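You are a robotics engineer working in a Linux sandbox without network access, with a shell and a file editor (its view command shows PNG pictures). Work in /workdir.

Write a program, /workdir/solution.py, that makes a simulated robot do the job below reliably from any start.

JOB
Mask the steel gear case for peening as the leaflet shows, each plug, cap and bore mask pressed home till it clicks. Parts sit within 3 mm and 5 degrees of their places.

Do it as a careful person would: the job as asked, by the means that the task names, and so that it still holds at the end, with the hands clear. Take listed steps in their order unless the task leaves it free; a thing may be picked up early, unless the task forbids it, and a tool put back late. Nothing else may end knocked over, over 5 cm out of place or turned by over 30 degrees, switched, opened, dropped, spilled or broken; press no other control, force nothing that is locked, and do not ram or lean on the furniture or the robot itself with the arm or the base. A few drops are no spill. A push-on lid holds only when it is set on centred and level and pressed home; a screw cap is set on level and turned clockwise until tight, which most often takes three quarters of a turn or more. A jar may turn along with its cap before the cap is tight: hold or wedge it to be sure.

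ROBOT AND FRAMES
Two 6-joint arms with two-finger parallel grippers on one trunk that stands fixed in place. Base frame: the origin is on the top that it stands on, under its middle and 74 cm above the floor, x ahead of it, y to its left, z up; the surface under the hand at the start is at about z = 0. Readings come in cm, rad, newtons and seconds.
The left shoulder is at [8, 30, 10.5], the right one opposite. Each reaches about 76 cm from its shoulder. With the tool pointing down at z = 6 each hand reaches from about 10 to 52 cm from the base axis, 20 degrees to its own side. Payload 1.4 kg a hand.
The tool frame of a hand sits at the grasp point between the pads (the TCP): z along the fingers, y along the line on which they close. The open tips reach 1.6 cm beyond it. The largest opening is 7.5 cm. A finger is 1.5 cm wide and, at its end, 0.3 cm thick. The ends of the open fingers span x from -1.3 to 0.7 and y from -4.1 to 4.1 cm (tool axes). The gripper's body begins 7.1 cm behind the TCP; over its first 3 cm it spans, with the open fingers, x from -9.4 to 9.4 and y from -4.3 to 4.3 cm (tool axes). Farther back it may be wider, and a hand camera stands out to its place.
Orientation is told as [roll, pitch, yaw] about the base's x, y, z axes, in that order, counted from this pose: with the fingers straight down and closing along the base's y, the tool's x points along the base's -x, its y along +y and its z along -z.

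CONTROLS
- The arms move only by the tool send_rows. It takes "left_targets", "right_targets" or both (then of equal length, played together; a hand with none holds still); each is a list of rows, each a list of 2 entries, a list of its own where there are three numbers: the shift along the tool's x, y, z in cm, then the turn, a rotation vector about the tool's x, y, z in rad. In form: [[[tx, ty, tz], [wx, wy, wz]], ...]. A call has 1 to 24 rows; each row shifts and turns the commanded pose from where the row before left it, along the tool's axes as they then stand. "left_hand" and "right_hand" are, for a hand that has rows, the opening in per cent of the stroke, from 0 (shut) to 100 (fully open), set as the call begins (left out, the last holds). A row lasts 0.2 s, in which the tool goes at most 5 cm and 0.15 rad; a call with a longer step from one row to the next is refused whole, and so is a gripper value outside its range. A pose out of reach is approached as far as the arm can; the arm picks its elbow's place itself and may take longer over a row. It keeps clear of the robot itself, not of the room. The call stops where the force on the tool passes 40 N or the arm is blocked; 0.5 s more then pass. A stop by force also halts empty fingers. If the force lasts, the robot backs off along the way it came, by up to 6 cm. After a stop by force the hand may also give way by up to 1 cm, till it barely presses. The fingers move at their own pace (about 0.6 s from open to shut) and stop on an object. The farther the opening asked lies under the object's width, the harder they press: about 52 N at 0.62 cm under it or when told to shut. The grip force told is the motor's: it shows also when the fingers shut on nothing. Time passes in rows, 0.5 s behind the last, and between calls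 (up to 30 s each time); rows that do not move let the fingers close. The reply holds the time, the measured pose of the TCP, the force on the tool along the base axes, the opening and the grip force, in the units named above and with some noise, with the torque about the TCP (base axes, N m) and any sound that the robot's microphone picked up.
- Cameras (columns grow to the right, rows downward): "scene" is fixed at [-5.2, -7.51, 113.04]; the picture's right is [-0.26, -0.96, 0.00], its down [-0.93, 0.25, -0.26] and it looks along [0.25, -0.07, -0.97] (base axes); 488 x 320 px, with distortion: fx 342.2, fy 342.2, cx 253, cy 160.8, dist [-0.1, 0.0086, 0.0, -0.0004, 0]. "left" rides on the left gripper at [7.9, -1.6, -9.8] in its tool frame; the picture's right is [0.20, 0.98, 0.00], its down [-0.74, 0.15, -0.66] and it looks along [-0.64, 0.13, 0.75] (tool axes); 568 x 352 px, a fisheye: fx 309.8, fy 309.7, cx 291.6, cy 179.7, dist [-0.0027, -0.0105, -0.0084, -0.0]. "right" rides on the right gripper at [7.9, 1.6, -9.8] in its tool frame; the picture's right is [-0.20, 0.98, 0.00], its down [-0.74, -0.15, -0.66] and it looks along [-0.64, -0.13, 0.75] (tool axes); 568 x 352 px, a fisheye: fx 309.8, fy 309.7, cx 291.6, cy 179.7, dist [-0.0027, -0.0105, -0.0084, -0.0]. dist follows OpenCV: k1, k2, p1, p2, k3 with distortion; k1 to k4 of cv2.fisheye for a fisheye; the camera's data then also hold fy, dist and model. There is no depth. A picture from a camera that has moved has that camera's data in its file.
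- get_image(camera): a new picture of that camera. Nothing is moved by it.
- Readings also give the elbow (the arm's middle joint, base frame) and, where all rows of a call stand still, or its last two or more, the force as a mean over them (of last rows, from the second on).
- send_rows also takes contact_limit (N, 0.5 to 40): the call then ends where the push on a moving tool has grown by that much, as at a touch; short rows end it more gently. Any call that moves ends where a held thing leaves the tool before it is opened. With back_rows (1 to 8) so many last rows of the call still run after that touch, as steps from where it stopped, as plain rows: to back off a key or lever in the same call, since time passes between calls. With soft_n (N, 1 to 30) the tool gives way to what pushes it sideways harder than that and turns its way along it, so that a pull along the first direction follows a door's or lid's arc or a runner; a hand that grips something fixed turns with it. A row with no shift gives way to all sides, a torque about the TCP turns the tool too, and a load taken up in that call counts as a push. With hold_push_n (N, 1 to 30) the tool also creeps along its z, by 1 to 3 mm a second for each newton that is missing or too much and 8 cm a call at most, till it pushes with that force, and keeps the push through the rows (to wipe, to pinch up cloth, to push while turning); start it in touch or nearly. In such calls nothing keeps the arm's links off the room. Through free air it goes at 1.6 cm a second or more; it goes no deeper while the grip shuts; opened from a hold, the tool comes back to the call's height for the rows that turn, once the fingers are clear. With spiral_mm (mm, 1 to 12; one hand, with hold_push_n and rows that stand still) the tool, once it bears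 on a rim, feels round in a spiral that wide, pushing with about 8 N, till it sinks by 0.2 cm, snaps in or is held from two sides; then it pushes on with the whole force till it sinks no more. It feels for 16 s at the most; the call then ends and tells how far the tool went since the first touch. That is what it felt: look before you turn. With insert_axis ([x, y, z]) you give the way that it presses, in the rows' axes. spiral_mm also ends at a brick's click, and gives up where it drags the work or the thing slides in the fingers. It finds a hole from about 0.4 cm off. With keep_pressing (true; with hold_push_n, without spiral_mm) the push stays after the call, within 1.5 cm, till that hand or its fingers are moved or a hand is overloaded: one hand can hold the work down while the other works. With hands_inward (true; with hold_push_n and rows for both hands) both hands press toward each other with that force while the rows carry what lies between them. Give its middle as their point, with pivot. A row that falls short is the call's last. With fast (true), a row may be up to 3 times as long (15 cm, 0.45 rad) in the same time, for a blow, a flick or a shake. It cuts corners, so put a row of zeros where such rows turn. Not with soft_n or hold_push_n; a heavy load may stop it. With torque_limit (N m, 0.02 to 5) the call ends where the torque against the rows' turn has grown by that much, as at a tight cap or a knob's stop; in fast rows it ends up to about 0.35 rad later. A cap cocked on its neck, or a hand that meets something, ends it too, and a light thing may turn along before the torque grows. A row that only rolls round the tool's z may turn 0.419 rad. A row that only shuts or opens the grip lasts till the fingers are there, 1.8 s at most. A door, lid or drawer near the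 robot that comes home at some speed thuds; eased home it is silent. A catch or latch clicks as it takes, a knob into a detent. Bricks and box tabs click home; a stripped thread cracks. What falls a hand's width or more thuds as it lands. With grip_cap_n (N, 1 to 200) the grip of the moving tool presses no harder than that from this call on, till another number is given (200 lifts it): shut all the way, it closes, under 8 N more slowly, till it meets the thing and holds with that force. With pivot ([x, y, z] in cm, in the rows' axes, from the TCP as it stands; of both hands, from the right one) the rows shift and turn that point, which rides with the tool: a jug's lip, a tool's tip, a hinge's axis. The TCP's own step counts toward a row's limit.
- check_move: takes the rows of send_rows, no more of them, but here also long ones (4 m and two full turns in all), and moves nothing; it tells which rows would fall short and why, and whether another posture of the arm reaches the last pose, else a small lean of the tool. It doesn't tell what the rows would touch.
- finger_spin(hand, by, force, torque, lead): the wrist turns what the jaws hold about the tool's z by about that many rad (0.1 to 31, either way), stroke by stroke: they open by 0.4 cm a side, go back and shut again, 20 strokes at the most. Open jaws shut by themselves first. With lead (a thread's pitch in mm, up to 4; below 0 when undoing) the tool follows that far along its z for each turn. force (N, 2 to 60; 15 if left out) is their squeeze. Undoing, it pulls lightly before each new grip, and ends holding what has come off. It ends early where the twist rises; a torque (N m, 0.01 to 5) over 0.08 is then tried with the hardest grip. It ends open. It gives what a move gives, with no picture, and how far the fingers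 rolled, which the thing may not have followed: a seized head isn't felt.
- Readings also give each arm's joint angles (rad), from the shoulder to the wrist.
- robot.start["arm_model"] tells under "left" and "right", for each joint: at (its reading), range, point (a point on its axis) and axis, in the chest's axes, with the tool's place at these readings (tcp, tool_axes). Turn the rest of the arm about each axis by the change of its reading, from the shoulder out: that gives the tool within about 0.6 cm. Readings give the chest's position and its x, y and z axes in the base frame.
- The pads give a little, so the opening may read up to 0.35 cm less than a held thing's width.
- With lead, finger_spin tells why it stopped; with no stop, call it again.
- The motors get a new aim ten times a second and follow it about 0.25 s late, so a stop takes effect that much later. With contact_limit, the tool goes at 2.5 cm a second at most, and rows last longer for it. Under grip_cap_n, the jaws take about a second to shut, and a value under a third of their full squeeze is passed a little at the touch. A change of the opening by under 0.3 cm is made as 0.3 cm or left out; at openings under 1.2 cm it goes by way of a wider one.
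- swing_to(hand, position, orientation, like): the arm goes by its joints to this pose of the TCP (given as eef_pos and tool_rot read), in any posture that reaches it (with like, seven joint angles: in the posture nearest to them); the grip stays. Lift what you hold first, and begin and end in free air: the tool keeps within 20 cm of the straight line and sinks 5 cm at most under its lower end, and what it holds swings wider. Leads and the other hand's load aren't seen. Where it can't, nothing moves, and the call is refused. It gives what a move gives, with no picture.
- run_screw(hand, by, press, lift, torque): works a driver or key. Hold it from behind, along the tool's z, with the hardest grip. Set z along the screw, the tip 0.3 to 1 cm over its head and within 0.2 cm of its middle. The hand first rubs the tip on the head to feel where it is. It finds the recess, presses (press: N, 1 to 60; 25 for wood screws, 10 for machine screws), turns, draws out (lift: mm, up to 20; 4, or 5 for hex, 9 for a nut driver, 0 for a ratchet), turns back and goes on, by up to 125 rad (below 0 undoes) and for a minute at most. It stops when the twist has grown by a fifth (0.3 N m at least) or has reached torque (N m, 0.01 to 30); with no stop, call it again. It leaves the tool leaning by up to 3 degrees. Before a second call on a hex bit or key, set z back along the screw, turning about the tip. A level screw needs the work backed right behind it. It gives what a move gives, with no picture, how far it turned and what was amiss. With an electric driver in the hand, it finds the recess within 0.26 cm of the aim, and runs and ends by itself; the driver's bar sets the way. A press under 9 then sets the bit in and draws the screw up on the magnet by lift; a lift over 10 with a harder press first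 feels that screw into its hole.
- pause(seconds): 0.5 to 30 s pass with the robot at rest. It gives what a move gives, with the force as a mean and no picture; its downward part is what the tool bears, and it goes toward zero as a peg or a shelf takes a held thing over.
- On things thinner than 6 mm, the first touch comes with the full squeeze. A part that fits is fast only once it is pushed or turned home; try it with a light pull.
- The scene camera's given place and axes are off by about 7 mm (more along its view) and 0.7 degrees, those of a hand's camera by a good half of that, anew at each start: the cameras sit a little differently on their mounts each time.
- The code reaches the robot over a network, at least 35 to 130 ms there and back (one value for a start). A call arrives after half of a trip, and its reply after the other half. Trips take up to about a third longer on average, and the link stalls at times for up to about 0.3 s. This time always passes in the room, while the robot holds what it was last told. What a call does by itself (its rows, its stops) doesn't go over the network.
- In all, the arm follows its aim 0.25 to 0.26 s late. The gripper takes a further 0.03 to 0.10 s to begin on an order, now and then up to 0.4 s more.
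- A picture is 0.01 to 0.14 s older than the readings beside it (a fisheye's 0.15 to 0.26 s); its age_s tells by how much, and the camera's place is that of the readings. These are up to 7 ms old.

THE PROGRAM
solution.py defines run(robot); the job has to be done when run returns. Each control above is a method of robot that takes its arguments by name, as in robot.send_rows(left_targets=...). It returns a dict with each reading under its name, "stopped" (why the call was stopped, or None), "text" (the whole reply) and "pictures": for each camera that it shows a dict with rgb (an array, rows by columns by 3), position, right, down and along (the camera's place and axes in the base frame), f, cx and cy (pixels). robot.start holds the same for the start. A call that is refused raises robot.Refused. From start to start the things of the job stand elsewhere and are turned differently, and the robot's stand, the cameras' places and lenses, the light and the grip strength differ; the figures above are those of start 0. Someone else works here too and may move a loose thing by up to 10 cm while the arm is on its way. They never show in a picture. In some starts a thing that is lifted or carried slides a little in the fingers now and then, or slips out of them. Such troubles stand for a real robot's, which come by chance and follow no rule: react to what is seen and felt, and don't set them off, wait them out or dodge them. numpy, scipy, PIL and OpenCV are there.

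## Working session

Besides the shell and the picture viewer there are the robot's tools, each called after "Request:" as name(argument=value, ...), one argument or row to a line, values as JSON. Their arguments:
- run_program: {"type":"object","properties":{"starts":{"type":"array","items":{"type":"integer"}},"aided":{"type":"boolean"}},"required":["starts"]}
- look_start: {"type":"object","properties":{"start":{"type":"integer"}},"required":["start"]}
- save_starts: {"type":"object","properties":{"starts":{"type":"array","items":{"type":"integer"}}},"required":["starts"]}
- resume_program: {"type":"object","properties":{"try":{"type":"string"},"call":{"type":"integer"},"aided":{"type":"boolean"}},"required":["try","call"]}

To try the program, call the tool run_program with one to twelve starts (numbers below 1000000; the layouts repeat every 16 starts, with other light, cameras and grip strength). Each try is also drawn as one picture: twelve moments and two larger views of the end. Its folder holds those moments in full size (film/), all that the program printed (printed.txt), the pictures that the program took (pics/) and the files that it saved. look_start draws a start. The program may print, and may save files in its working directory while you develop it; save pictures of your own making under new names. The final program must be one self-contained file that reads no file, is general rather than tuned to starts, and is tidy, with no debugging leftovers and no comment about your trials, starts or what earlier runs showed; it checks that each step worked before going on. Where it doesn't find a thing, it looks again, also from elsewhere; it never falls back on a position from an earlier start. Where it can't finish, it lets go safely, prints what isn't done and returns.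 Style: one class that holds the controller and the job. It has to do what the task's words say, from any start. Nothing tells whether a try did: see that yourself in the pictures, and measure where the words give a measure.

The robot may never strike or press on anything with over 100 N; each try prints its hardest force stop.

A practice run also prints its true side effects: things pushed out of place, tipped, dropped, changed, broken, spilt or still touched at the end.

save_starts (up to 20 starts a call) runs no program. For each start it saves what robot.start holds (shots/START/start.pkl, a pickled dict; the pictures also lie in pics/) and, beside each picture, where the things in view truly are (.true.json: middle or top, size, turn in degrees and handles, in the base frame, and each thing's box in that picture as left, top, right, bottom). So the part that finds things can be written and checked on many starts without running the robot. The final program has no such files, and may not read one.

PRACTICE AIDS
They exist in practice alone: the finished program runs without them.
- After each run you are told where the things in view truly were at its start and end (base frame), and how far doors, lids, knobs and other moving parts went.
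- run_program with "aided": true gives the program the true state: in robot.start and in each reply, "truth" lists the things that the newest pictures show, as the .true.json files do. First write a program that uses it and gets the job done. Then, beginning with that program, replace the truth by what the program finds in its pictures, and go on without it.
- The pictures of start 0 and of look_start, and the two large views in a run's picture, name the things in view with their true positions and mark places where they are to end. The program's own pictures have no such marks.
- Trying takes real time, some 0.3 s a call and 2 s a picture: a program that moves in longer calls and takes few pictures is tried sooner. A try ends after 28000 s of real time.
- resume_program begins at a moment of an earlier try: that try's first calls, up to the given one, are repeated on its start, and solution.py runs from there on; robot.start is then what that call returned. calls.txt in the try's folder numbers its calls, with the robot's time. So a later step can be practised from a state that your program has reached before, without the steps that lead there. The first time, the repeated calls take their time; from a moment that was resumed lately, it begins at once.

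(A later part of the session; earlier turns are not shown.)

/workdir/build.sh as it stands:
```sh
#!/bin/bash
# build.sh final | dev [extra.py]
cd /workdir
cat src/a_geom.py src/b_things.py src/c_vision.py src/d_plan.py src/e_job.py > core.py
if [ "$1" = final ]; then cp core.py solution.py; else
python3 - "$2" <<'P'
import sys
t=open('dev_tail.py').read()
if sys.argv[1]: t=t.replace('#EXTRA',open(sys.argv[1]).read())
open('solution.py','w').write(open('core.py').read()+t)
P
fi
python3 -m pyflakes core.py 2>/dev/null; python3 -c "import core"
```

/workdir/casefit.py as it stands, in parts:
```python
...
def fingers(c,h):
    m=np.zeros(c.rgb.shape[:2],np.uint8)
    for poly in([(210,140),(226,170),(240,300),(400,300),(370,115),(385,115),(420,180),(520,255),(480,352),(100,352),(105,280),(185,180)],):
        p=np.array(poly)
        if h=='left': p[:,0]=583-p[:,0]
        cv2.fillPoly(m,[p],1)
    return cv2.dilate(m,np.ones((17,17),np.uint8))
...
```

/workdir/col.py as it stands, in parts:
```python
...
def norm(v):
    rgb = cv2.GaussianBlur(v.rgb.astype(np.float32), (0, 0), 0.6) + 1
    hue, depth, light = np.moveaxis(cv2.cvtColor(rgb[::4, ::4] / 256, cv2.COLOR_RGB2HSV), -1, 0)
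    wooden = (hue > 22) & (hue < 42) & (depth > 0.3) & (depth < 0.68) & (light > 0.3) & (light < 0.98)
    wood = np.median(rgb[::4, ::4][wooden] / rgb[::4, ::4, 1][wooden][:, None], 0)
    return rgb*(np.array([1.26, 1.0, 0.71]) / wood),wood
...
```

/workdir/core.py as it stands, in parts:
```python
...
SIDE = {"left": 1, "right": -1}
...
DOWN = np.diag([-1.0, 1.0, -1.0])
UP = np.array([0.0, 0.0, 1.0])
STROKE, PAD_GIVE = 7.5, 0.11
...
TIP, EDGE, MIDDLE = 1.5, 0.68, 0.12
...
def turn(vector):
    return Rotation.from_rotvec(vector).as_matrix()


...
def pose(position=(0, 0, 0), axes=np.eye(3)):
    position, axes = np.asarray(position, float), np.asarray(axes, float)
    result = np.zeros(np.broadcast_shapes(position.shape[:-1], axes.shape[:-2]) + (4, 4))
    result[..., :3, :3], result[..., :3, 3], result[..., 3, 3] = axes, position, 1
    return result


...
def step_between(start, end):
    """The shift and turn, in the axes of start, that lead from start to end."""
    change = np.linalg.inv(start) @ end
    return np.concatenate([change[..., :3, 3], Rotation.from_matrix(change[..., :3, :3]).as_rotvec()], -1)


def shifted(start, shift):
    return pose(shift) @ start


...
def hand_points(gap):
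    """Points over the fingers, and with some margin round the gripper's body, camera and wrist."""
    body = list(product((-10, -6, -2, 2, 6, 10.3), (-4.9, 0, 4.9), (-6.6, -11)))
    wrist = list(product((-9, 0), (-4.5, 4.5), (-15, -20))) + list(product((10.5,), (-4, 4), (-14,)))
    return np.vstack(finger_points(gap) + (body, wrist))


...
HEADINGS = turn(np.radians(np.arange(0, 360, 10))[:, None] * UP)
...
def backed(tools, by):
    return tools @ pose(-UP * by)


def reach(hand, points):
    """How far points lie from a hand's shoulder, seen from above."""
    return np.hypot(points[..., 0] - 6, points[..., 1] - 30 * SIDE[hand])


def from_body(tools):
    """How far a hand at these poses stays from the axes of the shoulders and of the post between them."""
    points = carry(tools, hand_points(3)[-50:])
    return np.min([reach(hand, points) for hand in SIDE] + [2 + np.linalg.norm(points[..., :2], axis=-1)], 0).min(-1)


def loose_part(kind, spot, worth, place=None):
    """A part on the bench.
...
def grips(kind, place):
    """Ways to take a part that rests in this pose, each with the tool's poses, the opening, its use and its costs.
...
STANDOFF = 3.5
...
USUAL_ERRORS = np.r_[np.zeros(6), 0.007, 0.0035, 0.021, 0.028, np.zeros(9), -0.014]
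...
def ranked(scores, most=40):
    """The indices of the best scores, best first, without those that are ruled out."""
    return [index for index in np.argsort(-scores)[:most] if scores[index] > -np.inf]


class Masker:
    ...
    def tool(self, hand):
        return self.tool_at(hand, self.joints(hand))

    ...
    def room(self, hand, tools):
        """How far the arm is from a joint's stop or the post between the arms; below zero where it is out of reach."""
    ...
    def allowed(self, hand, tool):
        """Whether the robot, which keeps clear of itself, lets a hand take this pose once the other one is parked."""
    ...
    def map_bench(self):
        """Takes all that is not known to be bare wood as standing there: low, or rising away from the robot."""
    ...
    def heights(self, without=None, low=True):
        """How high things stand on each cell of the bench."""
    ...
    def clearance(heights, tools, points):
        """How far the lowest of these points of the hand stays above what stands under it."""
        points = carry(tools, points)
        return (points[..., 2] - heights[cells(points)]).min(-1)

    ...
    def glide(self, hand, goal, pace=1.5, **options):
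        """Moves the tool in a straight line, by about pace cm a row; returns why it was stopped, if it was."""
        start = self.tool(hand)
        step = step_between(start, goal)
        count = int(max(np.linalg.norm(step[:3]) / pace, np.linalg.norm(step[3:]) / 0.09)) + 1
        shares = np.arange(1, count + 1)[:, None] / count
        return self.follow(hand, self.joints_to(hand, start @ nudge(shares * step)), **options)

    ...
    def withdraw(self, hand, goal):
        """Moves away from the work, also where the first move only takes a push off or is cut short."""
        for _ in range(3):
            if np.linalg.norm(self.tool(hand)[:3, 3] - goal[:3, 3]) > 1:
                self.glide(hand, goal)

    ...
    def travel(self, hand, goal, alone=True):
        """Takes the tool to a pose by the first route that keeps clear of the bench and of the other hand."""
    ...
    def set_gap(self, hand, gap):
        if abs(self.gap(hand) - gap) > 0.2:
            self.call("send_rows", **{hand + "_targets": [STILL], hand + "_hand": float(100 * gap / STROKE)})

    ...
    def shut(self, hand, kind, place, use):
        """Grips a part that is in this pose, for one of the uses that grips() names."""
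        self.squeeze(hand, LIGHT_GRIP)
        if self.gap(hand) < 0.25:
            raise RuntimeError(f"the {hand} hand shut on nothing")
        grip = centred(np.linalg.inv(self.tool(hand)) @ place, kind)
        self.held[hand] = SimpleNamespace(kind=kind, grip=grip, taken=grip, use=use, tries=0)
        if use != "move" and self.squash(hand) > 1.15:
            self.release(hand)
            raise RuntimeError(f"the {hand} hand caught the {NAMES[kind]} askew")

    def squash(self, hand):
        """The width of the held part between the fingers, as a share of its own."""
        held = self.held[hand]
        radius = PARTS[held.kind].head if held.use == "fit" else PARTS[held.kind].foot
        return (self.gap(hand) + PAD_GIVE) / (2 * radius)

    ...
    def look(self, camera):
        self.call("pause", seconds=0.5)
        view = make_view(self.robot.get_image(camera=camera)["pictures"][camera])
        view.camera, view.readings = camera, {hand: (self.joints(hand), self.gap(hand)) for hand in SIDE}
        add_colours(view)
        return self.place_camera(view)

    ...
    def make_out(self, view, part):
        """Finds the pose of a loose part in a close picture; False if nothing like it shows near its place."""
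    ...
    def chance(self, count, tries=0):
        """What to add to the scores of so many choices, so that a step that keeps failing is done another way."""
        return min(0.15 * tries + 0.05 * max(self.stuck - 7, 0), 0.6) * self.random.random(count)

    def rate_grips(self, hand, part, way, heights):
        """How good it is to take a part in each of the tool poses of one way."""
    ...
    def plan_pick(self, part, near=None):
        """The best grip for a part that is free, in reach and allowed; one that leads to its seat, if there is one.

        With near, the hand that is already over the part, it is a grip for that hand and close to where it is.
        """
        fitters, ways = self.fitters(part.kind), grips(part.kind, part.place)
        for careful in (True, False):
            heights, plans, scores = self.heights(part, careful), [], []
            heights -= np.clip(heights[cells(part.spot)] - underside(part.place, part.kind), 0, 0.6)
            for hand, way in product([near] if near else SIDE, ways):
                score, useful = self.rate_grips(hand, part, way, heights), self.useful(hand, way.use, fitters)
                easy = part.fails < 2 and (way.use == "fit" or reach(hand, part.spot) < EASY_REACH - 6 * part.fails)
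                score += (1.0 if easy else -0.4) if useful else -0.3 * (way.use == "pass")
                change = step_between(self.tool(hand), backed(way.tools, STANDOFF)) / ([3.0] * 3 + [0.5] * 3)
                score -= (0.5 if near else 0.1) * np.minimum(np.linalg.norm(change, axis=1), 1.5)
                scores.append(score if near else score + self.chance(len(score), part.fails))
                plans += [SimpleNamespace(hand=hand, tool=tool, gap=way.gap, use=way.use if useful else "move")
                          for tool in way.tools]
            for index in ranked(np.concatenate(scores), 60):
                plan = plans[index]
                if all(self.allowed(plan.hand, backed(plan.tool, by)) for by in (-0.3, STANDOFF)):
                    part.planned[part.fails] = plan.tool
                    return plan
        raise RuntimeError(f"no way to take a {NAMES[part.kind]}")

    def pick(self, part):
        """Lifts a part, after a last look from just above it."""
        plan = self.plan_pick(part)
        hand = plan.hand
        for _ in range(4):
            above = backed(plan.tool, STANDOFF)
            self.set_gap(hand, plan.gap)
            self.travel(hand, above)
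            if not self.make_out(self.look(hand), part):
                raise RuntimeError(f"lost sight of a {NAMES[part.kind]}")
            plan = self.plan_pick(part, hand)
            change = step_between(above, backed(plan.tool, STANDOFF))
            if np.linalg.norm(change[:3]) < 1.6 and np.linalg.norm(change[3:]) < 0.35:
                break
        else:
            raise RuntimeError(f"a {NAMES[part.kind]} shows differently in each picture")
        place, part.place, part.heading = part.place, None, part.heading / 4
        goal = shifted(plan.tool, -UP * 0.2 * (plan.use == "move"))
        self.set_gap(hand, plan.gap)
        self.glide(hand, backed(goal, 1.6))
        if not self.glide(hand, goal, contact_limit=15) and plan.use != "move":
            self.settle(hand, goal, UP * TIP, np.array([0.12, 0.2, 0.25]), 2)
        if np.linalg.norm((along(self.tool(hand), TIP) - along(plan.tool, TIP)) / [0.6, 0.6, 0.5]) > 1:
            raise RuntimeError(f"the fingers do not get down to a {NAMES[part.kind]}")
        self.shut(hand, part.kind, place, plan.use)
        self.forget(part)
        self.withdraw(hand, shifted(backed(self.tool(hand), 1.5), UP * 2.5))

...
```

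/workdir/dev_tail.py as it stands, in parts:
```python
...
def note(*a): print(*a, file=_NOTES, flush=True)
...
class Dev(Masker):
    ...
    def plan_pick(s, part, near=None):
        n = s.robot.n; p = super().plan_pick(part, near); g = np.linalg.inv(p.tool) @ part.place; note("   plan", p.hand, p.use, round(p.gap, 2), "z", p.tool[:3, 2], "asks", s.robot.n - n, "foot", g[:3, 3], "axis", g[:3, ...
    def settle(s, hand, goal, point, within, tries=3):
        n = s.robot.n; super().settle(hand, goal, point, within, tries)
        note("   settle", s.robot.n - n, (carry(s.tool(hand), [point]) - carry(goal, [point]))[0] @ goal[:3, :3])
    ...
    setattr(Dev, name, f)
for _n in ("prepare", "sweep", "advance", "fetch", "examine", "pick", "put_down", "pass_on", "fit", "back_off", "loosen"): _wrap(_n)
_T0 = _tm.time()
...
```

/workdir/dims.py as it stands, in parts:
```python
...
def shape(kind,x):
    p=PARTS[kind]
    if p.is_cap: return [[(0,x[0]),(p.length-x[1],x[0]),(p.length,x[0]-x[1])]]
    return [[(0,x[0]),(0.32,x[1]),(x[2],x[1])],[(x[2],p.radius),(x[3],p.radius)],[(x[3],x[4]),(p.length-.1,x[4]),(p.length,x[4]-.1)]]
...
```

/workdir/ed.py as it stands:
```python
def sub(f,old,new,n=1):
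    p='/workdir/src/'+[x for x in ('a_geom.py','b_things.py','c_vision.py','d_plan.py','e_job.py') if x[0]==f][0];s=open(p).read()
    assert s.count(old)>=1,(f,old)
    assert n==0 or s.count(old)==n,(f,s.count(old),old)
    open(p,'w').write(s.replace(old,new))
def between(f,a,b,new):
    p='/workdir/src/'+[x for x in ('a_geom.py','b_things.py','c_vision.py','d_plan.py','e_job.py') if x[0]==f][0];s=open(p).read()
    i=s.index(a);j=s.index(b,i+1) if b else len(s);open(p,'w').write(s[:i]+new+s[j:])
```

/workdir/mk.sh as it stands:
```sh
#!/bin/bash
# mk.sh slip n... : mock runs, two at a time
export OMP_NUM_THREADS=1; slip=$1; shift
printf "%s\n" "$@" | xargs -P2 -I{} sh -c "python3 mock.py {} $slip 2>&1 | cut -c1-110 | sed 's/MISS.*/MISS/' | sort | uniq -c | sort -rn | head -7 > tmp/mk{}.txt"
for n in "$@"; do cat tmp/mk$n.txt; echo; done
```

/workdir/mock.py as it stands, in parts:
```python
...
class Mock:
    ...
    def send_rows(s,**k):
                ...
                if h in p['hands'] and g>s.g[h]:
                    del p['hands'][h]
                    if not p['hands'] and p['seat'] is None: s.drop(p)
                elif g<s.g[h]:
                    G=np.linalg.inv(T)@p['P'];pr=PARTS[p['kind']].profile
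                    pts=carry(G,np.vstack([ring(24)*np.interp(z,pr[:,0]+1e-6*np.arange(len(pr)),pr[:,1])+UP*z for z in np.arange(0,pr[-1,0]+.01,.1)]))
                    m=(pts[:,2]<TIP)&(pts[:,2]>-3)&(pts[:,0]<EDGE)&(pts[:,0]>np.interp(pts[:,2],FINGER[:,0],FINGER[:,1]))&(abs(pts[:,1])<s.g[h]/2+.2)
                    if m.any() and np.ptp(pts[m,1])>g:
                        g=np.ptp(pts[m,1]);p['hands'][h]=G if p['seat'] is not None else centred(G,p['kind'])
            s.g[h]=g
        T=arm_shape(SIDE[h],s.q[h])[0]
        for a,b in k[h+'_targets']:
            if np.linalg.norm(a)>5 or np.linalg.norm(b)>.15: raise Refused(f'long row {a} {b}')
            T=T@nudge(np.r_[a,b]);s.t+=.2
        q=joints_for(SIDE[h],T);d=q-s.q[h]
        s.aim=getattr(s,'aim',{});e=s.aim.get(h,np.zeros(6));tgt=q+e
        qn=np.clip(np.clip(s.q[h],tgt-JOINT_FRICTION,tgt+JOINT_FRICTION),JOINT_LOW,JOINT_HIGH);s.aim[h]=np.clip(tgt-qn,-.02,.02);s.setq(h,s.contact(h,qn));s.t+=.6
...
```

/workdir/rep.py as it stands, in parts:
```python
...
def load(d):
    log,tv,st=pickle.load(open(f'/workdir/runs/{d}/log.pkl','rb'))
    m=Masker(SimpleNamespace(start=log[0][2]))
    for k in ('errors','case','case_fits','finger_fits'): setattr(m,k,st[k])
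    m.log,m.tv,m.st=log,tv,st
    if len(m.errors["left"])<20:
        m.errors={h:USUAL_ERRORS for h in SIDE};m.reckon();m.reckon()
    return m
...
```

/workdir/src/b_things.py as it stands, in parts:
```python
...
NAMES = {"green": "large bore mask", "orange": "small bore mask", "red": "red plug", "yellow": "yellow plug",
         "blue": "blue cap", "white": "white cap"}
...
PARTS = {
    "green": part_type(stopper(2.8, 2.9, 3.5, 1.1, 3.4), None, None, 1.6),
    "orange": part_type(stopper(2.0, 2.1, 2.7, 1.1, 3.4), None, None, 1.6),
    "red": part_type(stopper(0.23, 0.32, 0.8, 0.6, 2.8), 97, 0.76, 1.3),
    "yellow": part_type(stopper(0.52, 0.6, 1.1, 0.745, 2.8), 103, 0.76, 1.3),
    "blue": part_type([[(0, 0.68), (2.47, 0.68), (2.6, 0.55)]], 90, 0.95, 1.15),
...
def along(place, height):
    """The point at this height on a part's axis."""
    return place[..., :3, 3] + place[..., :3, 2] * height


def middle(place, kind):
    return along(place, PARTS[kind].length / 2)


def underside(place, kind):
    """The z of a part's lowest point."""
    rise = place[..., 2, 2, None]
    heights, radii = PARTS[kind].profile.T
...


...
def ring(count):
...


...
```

```bash
cd /workdir && cat > hard3.py <<'E'
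from rep import *
m=load('012_start0');m.errors={h:USUAL_ERRORS for h in SIDE};m.votes[:]=1;m.case=pose([32.5,-25,0]);m.map_bench()
for kind,x,y in [('red',12.2,-32.8),('blue',13,-33),('red',15.3,-27.4),('blue',15.4,-31.8),('white',15,-30)]:
    out=[]
    for a in range(0,360,20):
        P = pose(axes=turn(UP * np.radians(a)) @ turn([0, PARTS[kind].lying*(kind!='white' or a>100), 0]));P = shifted(P, ([x, y, 0] - middle(P, kind)) * [1, 1, 0] - UP * underside(P, kind))
        part=loose_part(kind, middle(P, kind), 1, P);H=m.heights();best=0
        for w in grips(kind,P):
            s=m.rate_grips('right',part,w,H)
            if (s>-np.inf).any(): best=max(best,np.minimum(from_body(w.tools),from_body(backed(w.tools,STANDOFF)))[s>-np.inf].max())
        out.append(best)
    print(kind,x,y,np.round(out,1))
E
python3 hard3.py; python3 - <<'E'
import json,glob,numpy as np
R=[]
for d in sorted(glob.glob('/workdir/shots/*'),key=lambda s:int(s.split('/')[-1])):
    T={}
    for f in glob.glob(d+'/pics/*.true.json'):
        x=json.load(open(f));x=x['things'] if isinstance(x,dict) else x
        for t in x:
            if 'mask' in t['name']: T[tuple(t['centre'])]=(t['name'].split()[0],t['yaw'])
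    r=[(round(min(np.hypot(c[0]-6,c[1]-30*s) for s in(1,-1)),1),c[:2],k) for c,k in T.items()]
    print(d.split('/')[-1],len(T),[x for x in sorted(r) if x[0]<12])
E
```

```text
red 12.2 -32.8 [4.8 5.4 7.1 7.1 7.5 6.8 5.8 4.8 4.9 4.8 6.3 7.1 7.3 7.2 6.7 5.6 4.8 4.9]
blue 13 -33 [5.6 5.5 7.4 7.8 7.7 6.9 5.2 5.6 5.6 5.6 5.5 7.4 7.8 7.7 6.9 5.2 5.6 5.6]
red 15.3 -27.4 [ 7.6  7.7  7.6  8.   9.8 10.  10.   8.9  7.5  7.6  7.7  7.6  8.1  9.9 10.1  9.8  8.8  7.5]
blue 15.4 -31.8 [7.3 7.3 8.  9.5 9.8 9.5 7.8 7.3 7.3 7.3 7.3 8.  9.5 9.8 9.5 7.8 7.3 7.3]
white 15 -30 [9.2 9.2 9.2 9.2 9.2 9.2 8.3 7.8 8.1 8.1 8.1 7.8 8.3 9.2 9.2 8.3 7.8 8.1]
0 16 [(np.float64(11.9), (17.9, -29.1), ('blue', 133.0))]
1 16 [(np.float64(11.4), (16.4, -34.6), ('red', -34.0))]
2 16 [(np.float64(10.1), (15.8, -27.7), ('red', -83.0))]
3 16 []
4 16 [(np.float64(10.8), (16.6, 28.2), ('yellow', 62.0))]
5 16 []
6 14 [(np.float64(9.6), (15.4, -31.8), ('white', -15.0))]
7 16 []
8 16 [(np.float64(9.9), (15.9, -30.1), ('yellow', 113.0))]
9 16 [(np.float64(9.7), (15.3, -27.4), ('red', -120.0))]
10 16 [(np.float64(10.5), (14.2, -23.4), ('yellow', -79.0))]
11 16 []
12 15 []
13 16 [(np.float64(9.0), (14.0, -34.2), ('yellow', -87.0))]
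14 16 []
15 16 [(np.float64(10.4), (15.6, -34.1), ('yellow', -141.0))]
16 16 [(np.float64(11.9), (17.9, -29.1), ('blue', 133.0))]
18 16 []
19 16 []
22 16 [(np.float64(10.0), (11.8, -21.8), ('yellow', -31.0))]
26 16 [(np.float64(10.5), (14.2, -23.4), ('yellow', -79.0))]
27 16 [(np.float64(10.8), (16.8, 29.5), ('red', 107.0))]
29 16 [(np.float64(9.0), (14.0, -34.2), ('yellow', -87.0))]
31 16 [(np.float64(10.4), (15.6, -34.1), ('yellow', -141.0))]
```

```bash
cd /workdir && grep -m1 '^case' runs/016_start19/notes.txt | cut -c1-900; grep -n '^\[' runs/016_start19/notes.txt | grep -n -A8 -m1 'examine.*12\.[0-9]* *, *-3' | cut -c1-140; grep -A14 -m1 'examine.*12\.[0-9]* *, *-3' runs/016_start19/notes.txt | cut -c1-170; ls runs/016_start19 | head
```

```text
case [ 31.57 -26.73   0.  ] [('blue', [38.0, 46.0], 0.15), ('blue', [44.0, -3.0], 0.34), ('blue', [45.0, -28.0], 0.34), ('blue', [36.0, -13.0], 0.35), ('blue', [17.0, -56.0], 0.39), ('blue', [43.0, -25.0], 1.0), ('blue', [34.0, -10.0], 1.0), ('blue', [43.0, -0.0], 1.0), ('blue', [15.0, -53.0], 0.98), ('green', [24.0, 15.0], 0.99), ('orange', [37.0, -45.0], 1.0), ('orange', [37.0, -45.0], 0.94), ('red', [47.0, 5.0], 0.4), ('red', [43.0, 16.0], 0.4), ('red', [47.0, -56.0], 0.4), ('red', [28.0, -69.0], 0.38), ('red', [15.0, -32.0], 0.3), ('red', [33.0, -51.0], 1.0), ('red', [44.0, -52.0], 0.99), ('red', [13.0, -29.0], 1.0), ('red', [26.0, -66.0], 0.99), ('red', [45.0, 7.0], 1.0), ('red', [42.0, 19.0], 1.0), ('white', [36.0, -41.0], 0.23), ('white', [21.0, 1.0], 0.37), ('white', [21.0, -67.0], 0.38), ('white', [20.0, 4.0], 0.97), ('white', [19.0, -64.0], 0.99), ('yellow', [44.0, -12.0], 0.37
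calls.txt
film
film.png
log.pkl
map.png
notes.txt
pics
printed.txt
solution.py
```

```bash
cd /workdir && cat > e6.py <<'E'
from ed import *
sub('e','''                    return plan
        raise RuntimeError(f"no way to take a {NAMES[part.kind]}")
''','''                    return plan
        return None

    def shove(self, part):
        """Pushes a part that lies too near a shoulder for any grip a little way off, with the shut fingers."""
        hand, heights = min(SIDE, key=lambda hand: reach(hand, part.spot)), self.heights(part)
        leans = turn(list(product(np.arange(-0.8, 0.81, 0.2), np.arange(-0.8, 0.81, 0.2), [0])))
        axes = (HEADINGS[::2, None] @ DOWN @ leans).reshape(-1, 1, 3, 3)
        tip = part.spot * [1, 1, 0] + UP * (underside(part.place, part.kind) + 0.5)
        paths = np.array([pose(tip + ring(12) * by - axes @ [MIDDLE, 0, TIP], axes).reshape(-1, 4, 4)
                          for by in (-1.2 - max(PARTS[part.kind].radius, 1.2), 3.5)])
        paths = np.vstack([shifted(paths[:1], UP * STANDOFF), paths])
        paths = paths[:, self.room(hand, paths).min(0) > 0.04]
        paths = paths[:, self.clearance(heights, paths, hand_points(0)).min(0) > 0.1]
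        score = (np.minimum(from_body(paths).min(0), 7.5) + 0.3 * np.minimum(reach(hand, along(paths[2], TIP)), 20)
                 + self.chance(paths.shape[1], part.fails))
        for above, start, end in np.swapaxes(paths, 0, 1)[ranked(score)]:
            if all(self.allowed(hand, tool) for tool in (start, above, end)):
                self.set_gap(hand, 0)
                self.travel(hand, above)
                if not self.glide(hand, start, contact_limit=15):
                    self.glide(hand, end, pace=0.6, contact_limit=15)
                self.withdraw(hand, shifted(self.tool(hand), UP * STANDOFF))
                return
''')
sub('e','''        With near, the hand that is already over the part, it is a grip for that hand and close to where it is.
''','''        With near, the hand that is already over the part, it is a grip for that hand and close to where it is.
        None if there is no grip at all.
''')
sub('e','''        plan = self.plan_pick(part)
        hand = plan.hand
        for _ in range(4):
            above = backed(plan.tool, STANDOFF)
''','''        plan = self.plan_pick(part)
        if plan is None:
            self.shove(part)
            raise RuntimeError(f"no way to take a {NAMES[part.kind]} as it lay")
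        for _ in range(4):
            hand, above = plan.hand, backed(plan.tool, STANDOFF)
''')
sub('e','''            plan = self.plan_pick(part, hand)
''','''            plan = self.plan_pick(part, hand) or plan
''')
E
python3 e6.py && python3 - <<'E'
s=open('/workdir/dev_tail.py').read()
s=s.replace('p = super().plan_pick(part, near); g =','p = super().plan_pick(part, near)\n        if p is None: return note("   plan NONE asks", s.robot.n - n)\n        g =').replace('"loosen")','"loosen", "shove")')
open('/workdir/dev_tail.py','w').write(s)
E
grep -n "plan_pick" dev_tail.py | cut -c1-120
```

```text
40:    def plan_pick(s, part, near=None):
41:        n = s.robot.n; p = super().plan_pick(part, near)
```

```bash
cd /workdir && cat > e7.py <<'E'
from ed import *
between('e','    def pick(self','        place, part.place, part.heading = part.place, None','''    def approach(self, part):
        """Takes a hand over a part and plans anew from each look, till the plan stays; None if there is no grip."""
        plan = self.plan_pick(part)
        for _ in range(4):
            if plan is None:
                return None
            hand, above = plan.hand, backed(plan.tool, STANDOFF)
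            self.set_gap(hand, plan.gap)
            self.travel(hand, above)
            if not self.make_out(self.look(hand), part):
                raise RuntimeError(f"lost sight of a {NAMES[part.kind]}")
            plan = self.plan_pick(part, hand)
            if plan and np.linalg.norm(step_between(above, backed(plan.tool, STANDOFF)) / ([1.8] * 3 + [0.4] * 3)) < 1:
                return plan
        raise RuntimeError(f"a {NAMES[part.kind]} shows differently in each picture")

    def pick(self, part):
        """Lifts a part, after a last look from just above it."""
        plan = self.approach(part)
        if plan is None:
            self.shove(part)
            raise RuntimeError(f"no way to take a {NAMES[part.kind]} as it lay")
        hand = plan.hand
''')
sub('e','''Pushes a part that lies too near a shoulder for any grip a little way off, with the shut fingers.''','''Pushes a part that no grip gets at, as beside a shoulder, a little way with the shut fingers.''')
sub('e','+ 0.3 * np.minimum(reach(hand, along(paths[2], TIP)), 20)','- 0.3 * np.abs(reach(hand, along(paths[2], TIP)) - 30)')
E
python3 e7.py && ./build.sh dev && awk 'length>120{print FILENAME": "FNR}' core.py; time ./mk.sh 0 3 6
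```

```text
      2 Trouble: the left hand caught the red plug askew.
      1 Trouble: no red plug where one seemed to be.
      1 Not fitted: red plug, red plug, red plug, red plug, red plug, red plug, yellow plug, yellow plug, yellow plug,
      1 3 seated 2 t 547 calls 552 pics 80 real 39

      1 Trouble: the left hand caught the red plug askew.
      1 Not fitted: red plug, red plug, red plug, red plug, red plug, red plug, yellow plug, yellow plug, yellow plug,
      1 6 seated 2 t 578 calls 584 pics 84 real 39

real	0m40.157s
user	1m15.506s
sys	0m1.456s
```

```bash
cd /workdir && python3 - <<'E'
from ed import *
sub('e','''if use != "move" and self.squash(hand) > 1.15:''','''if self.squash(hand) > {"fit": 1.15, "pass": 1.3, "move": np.inf}[use]:''')
s=open('mock.py').read().replace("g=np.ptp(pts[m,1]);p","g=np.ptp(pts[m,1])-PAD_GIVE;p");open('mock.py','w').write(s)
E
./build.sh dev; time ./mk.sh 0 3 6
```

```text
      1 The case is masked.
      1 3 seated 18 t 1244 calls 1053 pics 156 real 54

      1 The case is masked.
      1 6 seated 18 t 1259 calls 1054 pics 155 real 54

real	0m55.135s
user	1m46.956s
sys	0m1.590s
```

```bash
cd /workdir && time ./mk.sh 0.01 33 35 40 41
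```

```text
      1 The case is masked.
      1 33 seated 18 t 1234 calls 1030 pics 153 real 52

      9 Trouble: no red plug where one seemed to be.
      7 Trouble: no red plug in sight.
      4 Trouble: lost sight of a red plug.
      2 Trouble: no way to take a red plug as it lay.
      1 Trouble: the red plug slipped out of the right hand.
      1 Not fitted: red plug, yellow plug, yellow plug, yellow plug, yellow plug, blue cap, blue cap, blue cap, blue c
      1 35 seated 8 t 1283 calls 1465 pics 370 real 77

      1 The case is masked.
      1 40 seated 18 t 1232 calls 1031 pics 154 real 54

      1 Trouble: the small bore mask slipped out of the left hand.
      1 The case is masked.
      1 41 seated 18 t 1204 calls 998 pics 152 real 51

real	2m9.738s
user	3m48.997s
sys	0m4.555s
```

```bash
cd /workdir && cat tmp/m35/loose.txt; grep -n -A40 -m1 'slipped' tmp/m35/notes.txt | cut -c1-190
```

```text
LOOSE [('yellow', [36.0, 23.0, 1.0]), ('yellow', [11.0, -40.0, 1.0]), ('yellow', [30.0, 25.0, 1.0]), ('yellow', [16.0, -33.0, 1.0])]
229:!! the red plug slipped out of the right hand
230-[382 t=400 real=22] back_off
231-[383 t=401 real=22] fetch red
232-[383 t=401 real=22] examine ('red', array([ 23.15, -71.73,   0.8 ]))
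233-   track 387 red 0.15 share 0.98 hits 64 sq 1.00 moved [0.01 0.03 0.13] turn 5 mid [ 23.08 -71.82   0.9 ] tilt 96
234-   track 387 red 0.15 share 0.77 hits 47 sq 1.00 moved [-0.04 -0.02  0.03] turn 9 mid [ 23.1  -71.76   1.33] tilt 123
235-   track 387 red 0.15 share 0.54 hits 27 sq 1.00 moved [ 0.08  0.09 -0.04] turn 4 mid [ 23.15 -71.72   1.05] tilt 52
236-   track 387 red 0.15 share 0.16 hits 7 sq 1.00 moved [ 0.09  0.06 -0.03] turn 0 mid [ 23.34 -71.57   1.37] tilt 180
237-   track 387 red 0.1 share 1.00 hits 64 sq 1.00 moved [0.   0.01 0.07] turn 0 mid [ 23.07 -71.83   0.84] tilt 97
238-[387 t=403 real=23] pick ('red', array([ 23.07, -71.83,   0.84]))
239-   plan right move 2.5 z [-0.11 -0.06 -0.99] asks 2 foot [2.33 0.   1.02] axis [-1.   -0.   -0.01]
240-   track 393 red 0.15 share 1.00 hits 70 sq 1.00 moved [-0.06 -0.03  0.06] turn 1 mid [ 23.01 -71.86   0.9 ] tilt 97
241-   track 393 red 0.1 share 1.00 hits 70 sq 1.00 moved [-0.03 -0.01  0.08] turn 0 mid [ 23.03 -71.85   0.85] tilt 97
242-   plan right move 2.5 z [-0.11 -0.06 -0.99] asks 2 foot [2.33 0.   1.02] axis [-1. -0. -0.]
243-   shut right 1.0908350445279715 0 [2.36 0.   1.16]
244-[399 t=411 real=23] put_down right
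245-[408 t=421 real=23] fetch red
246-[408 t=421 real=23] pick ('red', array([28.  , 16.  ,  0.77]))
247-   plan left pass 2.5 z [ 0.12 -0.   -0.99] asks 2 foot [-0.08  0.    0.9 ] axis [ 1. -0. -0.]
248-   track 416 red 0.15 share 1.00 hits 69 sq 1.00 moved [-0.14  0.02  0.08] turn 1 mid [27.86 16.02  0.85] tilt 96
249-   track 416 red 0.1 share 1.00 hits 70 sq 1.00 moved [-0.04 -0.01  0.06] turn 0 mid [27.87 16.03  0.83] tilt 97
250-   plan left pass 2.5 z [ 0.12  0.   -0.99] asks 2 foot [-0.08  0.    0.9 ] axis [ 1.    0.   -0.01]
251-   settle 0 [ 0.01 -0.01 -0.  ]
252-   shut left 0.5314339963720367 0 [-0.08  0.    0.91]
253-[422 t=431 real=24] pass_on left
254-   track 425 red 0.03 share 0.99 hits 72 sq 1.00 moved [ 0.01 -0.02  0.  ] turn 0 mid [34.74 10.41  7.  ] tilt 55
255-   held foot [-0.07 -0.02  0.92] axis [ 1.    0.   -0.01]
256-   track 430 red 0.25 share 1.00 hits 53 sq 1.00 moved [-0.11 -0.05 -0.02] turn 0 mid [34.63 10.35  6.98] tilt 55
257-   settle 1 [ 0.02 -0.02  0.01]
258-   shut right 1.0958158746004834 0 [0.43 0.   2.95]
259-[435 t=443 real=25] fit right
260-   case 439 right share 0.90 hits 494 off [-0.   -0.01 -0.01  0.01  0.    0.01]
261-   track 439 red 0.03 share 1.00 hits 34 sq 1.00 moved [-0.01  0.02 -0.02] turn 0 mid [ 26.08 -28.16   7.88] tilt 0
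262-   held foot [0.43 0.02 2.97] axis [-0.21 -0.   -0.98]
263-   mouth 439 foot-mouth [0.   0.02 3.49] way 0.716 tilt [ 0.2  -0.08]
264-   trim 2 0.262 -> 0.010
265-   case 444 right share 0.91 hits 472 off [-0.   -0.01  0.   -0.   -0.01  0.  ]
266-   track 444 red 0.03 share 0.97 hits 32 sq 1.00 moved [-0.01  0.02 -0.02] turn 0 mid [ 26.34 -28.17   5.36] tilt 2
267-   held foot [0.45 0.02 2.96] axis [-0.22 -0.   -0.98]
268-   mouth 444 foot-mouth [-0.31  0.03  0.96] way 0.012 tilt [ 2.1 -0.3]
269-   lower 2.56 foot-mouth [ 0.32 -0.03 -0.66] F [0, 0, 0]
```

```bash
cd /workdir && grep -n -B22 -A10 -m1 '!! lost sight' tmp/m35/notes.txt | cut -c1-170; grep -A1 -E '^\[.*(examine|pick)' tmp/m35/notes.txt | grep -E '^(\[|!!)' | tail -42 | cut -c1-100 | head -30
```

```text
407-[840 t=760 real=44] fetch red
408-[840 t=760 real=44] examine ('red', array([ 26.05, -26.17,   1.08]))
409-   track 845 red 0.15 share 0.44 hits 20 sq 1.00 moved [-0.05 -0.15  0.01] turn 5 mid [ 26.21 -26.52   1.31] tilt 136
410-   track 845 red 0.15 share 0.49 hits 22 sq 1.00 moved [-0.   -0.09  0.03] turn 4 mid [ 26.44 -26.68   1.13] tilt 46
411-   track 845 red 0.15 share 0.58 hits 34 sq 1.00 moved [-0.1   0.15 -0.05] turn 10 mid [ 26.01 -26.07   2.76] tilt 121
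412-   track 845 red 0.15 share 0.35 hits 22 sq 1.00 moved [-0.1   0.11  0.05] turn 4 mid [ 26.17 -26.28   0.82] tilt 93
413-   track 845 red 0.1 share 0.62 hits 38 sq 1.00 moved [-0.03  0.02  0.  ] turn 4 mid [ 25.99 -26.05   2.69] tilt 118
414-[845 t=763 real=44] pick ('red', array([ 25.99, -26.05,   2.69]))
415-   plan right move 3.29 z [-0.09 -0.03 -1.  ] asks 2 foot [ 1.16 -0.49  0.14] axis [-0.83  0.35  0.44]
416-   track 852 red 0.15 share 0.48 hits 26 sq 1.00 moved [ 0.08  0.05 -0.01] turn 4 mid [ 26.06 -26.     2.68] tilt 119
417-   track 852 red 0.15 share 0.41 hits 25 sq 1.00 moved [-0.05  0.06  0.05] turn 4 mid [ 26.08 -27.04   0.82] tilt 93
418-   track 852 red 0.15 share 0.55 hits 34 sq 1.00 moved [-0.1   0.12  0.12] turn 4 mid [ 25.98 -26.72   1.21] tilt 46
419-   track 852 red 0.15 share 0.77 hits 51 sq 1.00 moved [-0.12  0.17  0.03] turn 3 mid [ 25.97 -25.98   2.3 ] tilt 96
420-   track 852 red 0.15 share 0.60 hits 33 sq 1.00 moved [-0.08  0.01 -0.04] turn 11 mid [ 26.04 -25.42   3.47] tilt 120
421-   track 852 red 0.1 share 0.77 hits 51 sq 1.00 moved [0.   0.02 0.04] turn 0 mid [ 25.97 -25.97   2.31] tilt 97
422-   plan right move 3.29 z [-0.09 -0.03 -1.  ] asks 2 foot [ 1.31 -0.49  0.92] axis [-0.93  0.35  0.08]
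423-   shut right 1.6903053448051024 0 [ 1.37 -0.    0.71]
424-[858 t=772 real=45] put_down right
425-[864 t=778 real=45] fetch red
426-[864 t=778 real=45] pick ('red', array([26.  , 14.  ,  0.77]))
427-   plan left pass 2.5 z [ 0.12 -0.   -0.99] asks 2 foot [-0.08  0.    0.9 ] axis [ 1. -0. -0.]
428-   track 872 red 0.15 share 0.00 hits 0 sq 1.00 moved [-0. -0.  0.] turn 0 mid [26.   14.    0.77] tilt 97
429:!! lost sight of a red plug
430-[872 t=783 real=46] back_off
431-[872 t=783 real=46] fetch red
432-[872 t=783 real=46] examine ('red', array([26.  , 14.  ,  0.77]))
433-!! no red plug where one seemed to be
434-[880 t=787 real=46] back_off
435-[880 t=787 real=46] fetch red
436-[883 t=789 real=46] sweep
437-errors left [-1.17  1.83 -1.32  0.69 -0.68 -2.4   0.43  0.11  1.23  1.6 ] [ 0.45 -0.31 -0.33] [ 0.22  0.08 -0.27] [-0.01 -0.01] [ 0.02 -0.78]
438-errors right [ 2.52 -0.66 -1.34  2.73 -0.5  -0.06  0.42  0.1   1.22  1.55] [-0.46 -0.43  0.12] [0.36 0.27 0.19] [0.01 0.02] [-0.01 -0.78]
439-case [ 32.48 -25.97   0.  ] [('blue', [47.0, -10.0], 1.0), ('blue', [44.0, -34.0], 1.0), ('blue', [42.0, -48.0], 1.0), ('blue', [48.0, -66.0], 1.0), ('orange', [32.0,
[408 t=421 real=23] pick ('red', array([28.  , 16.  ,  0.77]))
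[452 t=470 real=25] examine ('red', array([ 48.38, -47.27,   0.8 ]))
[457 t=473 real=25] pick ('red', array([ 48.31, -47.36,   0.84]))
[477 t=490 real=26] pick ('red', array([24.  , 14.  ,  0.77]))
[522 t=540 real=28] examine ('red', array([ 25.9 , -28.17,   0.8 ]))
!! no red plug where one seemed to be
[637 t=621 real=32] examine ('red', array([ 26.47, -28.74,   0.8 ]))
!! no red plug where one seemed to be
[743 t=693 real=37] examine ('red', array([ 25.31, -28.16,   0.8 ]))
!! no red plug where one seemed to be
[782 t=720 real=39] examine ('red', array([ 39.77, -26.26,   0.8 ]))
!! no red plug where one seemed to be
[787 t=724 real=39] examine ('red', array([ 25.98, -27.4 ,   0.8 ]))
[793 t=729 real=39] pick ('red', array([ 26.03, -26.23,   1.06]))
[793 t=729 real=40] examine ('red', array([ 26.03, -26.23,   1.06]))
!! no red plug where one seemed to be
[836 t=758 real=42] examine ('red', array([ 26.84, -27.71,   0.8 ]))
[840 t=760 real=43] pick ('red', array([ 26.05, -26.17,   1.08]))
[840 t=760 real=44] examine ('red', array([ 26.05, -26.17,   1.08]))
[845 t=763 real=44] pick ('red', array([ 25.99, -26.05,   2.69]))
[864 t=778 real=45] pick ('red', array([26.  , 14.  ,  0.77]))
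[872 t=783 real=46] examine ('red', array([26.  , 14.  ,  0.77]))
!! no red plug where one seemed to be
[1016 t=883 real=52] examine ('red', array([ 25.37, -26.31,   0.8 ]))
[1021 t=886 real=53] pick ('red', array([ 25.97, -26.04,   2.64]))
[1042 t=904 real=53] pick ('red', array([16.  , -4.  ,  0.77]))
[1052 t=912 real=54] examine ('red', array([16.  , -4.  ,  0.77]))
!! no red plug where one seemed to be
[1132 t=968 real=57] examine ('red', array([ 25.68, -28.7 ,   0.8 ]))
!! no red plug where one seemed to be
```

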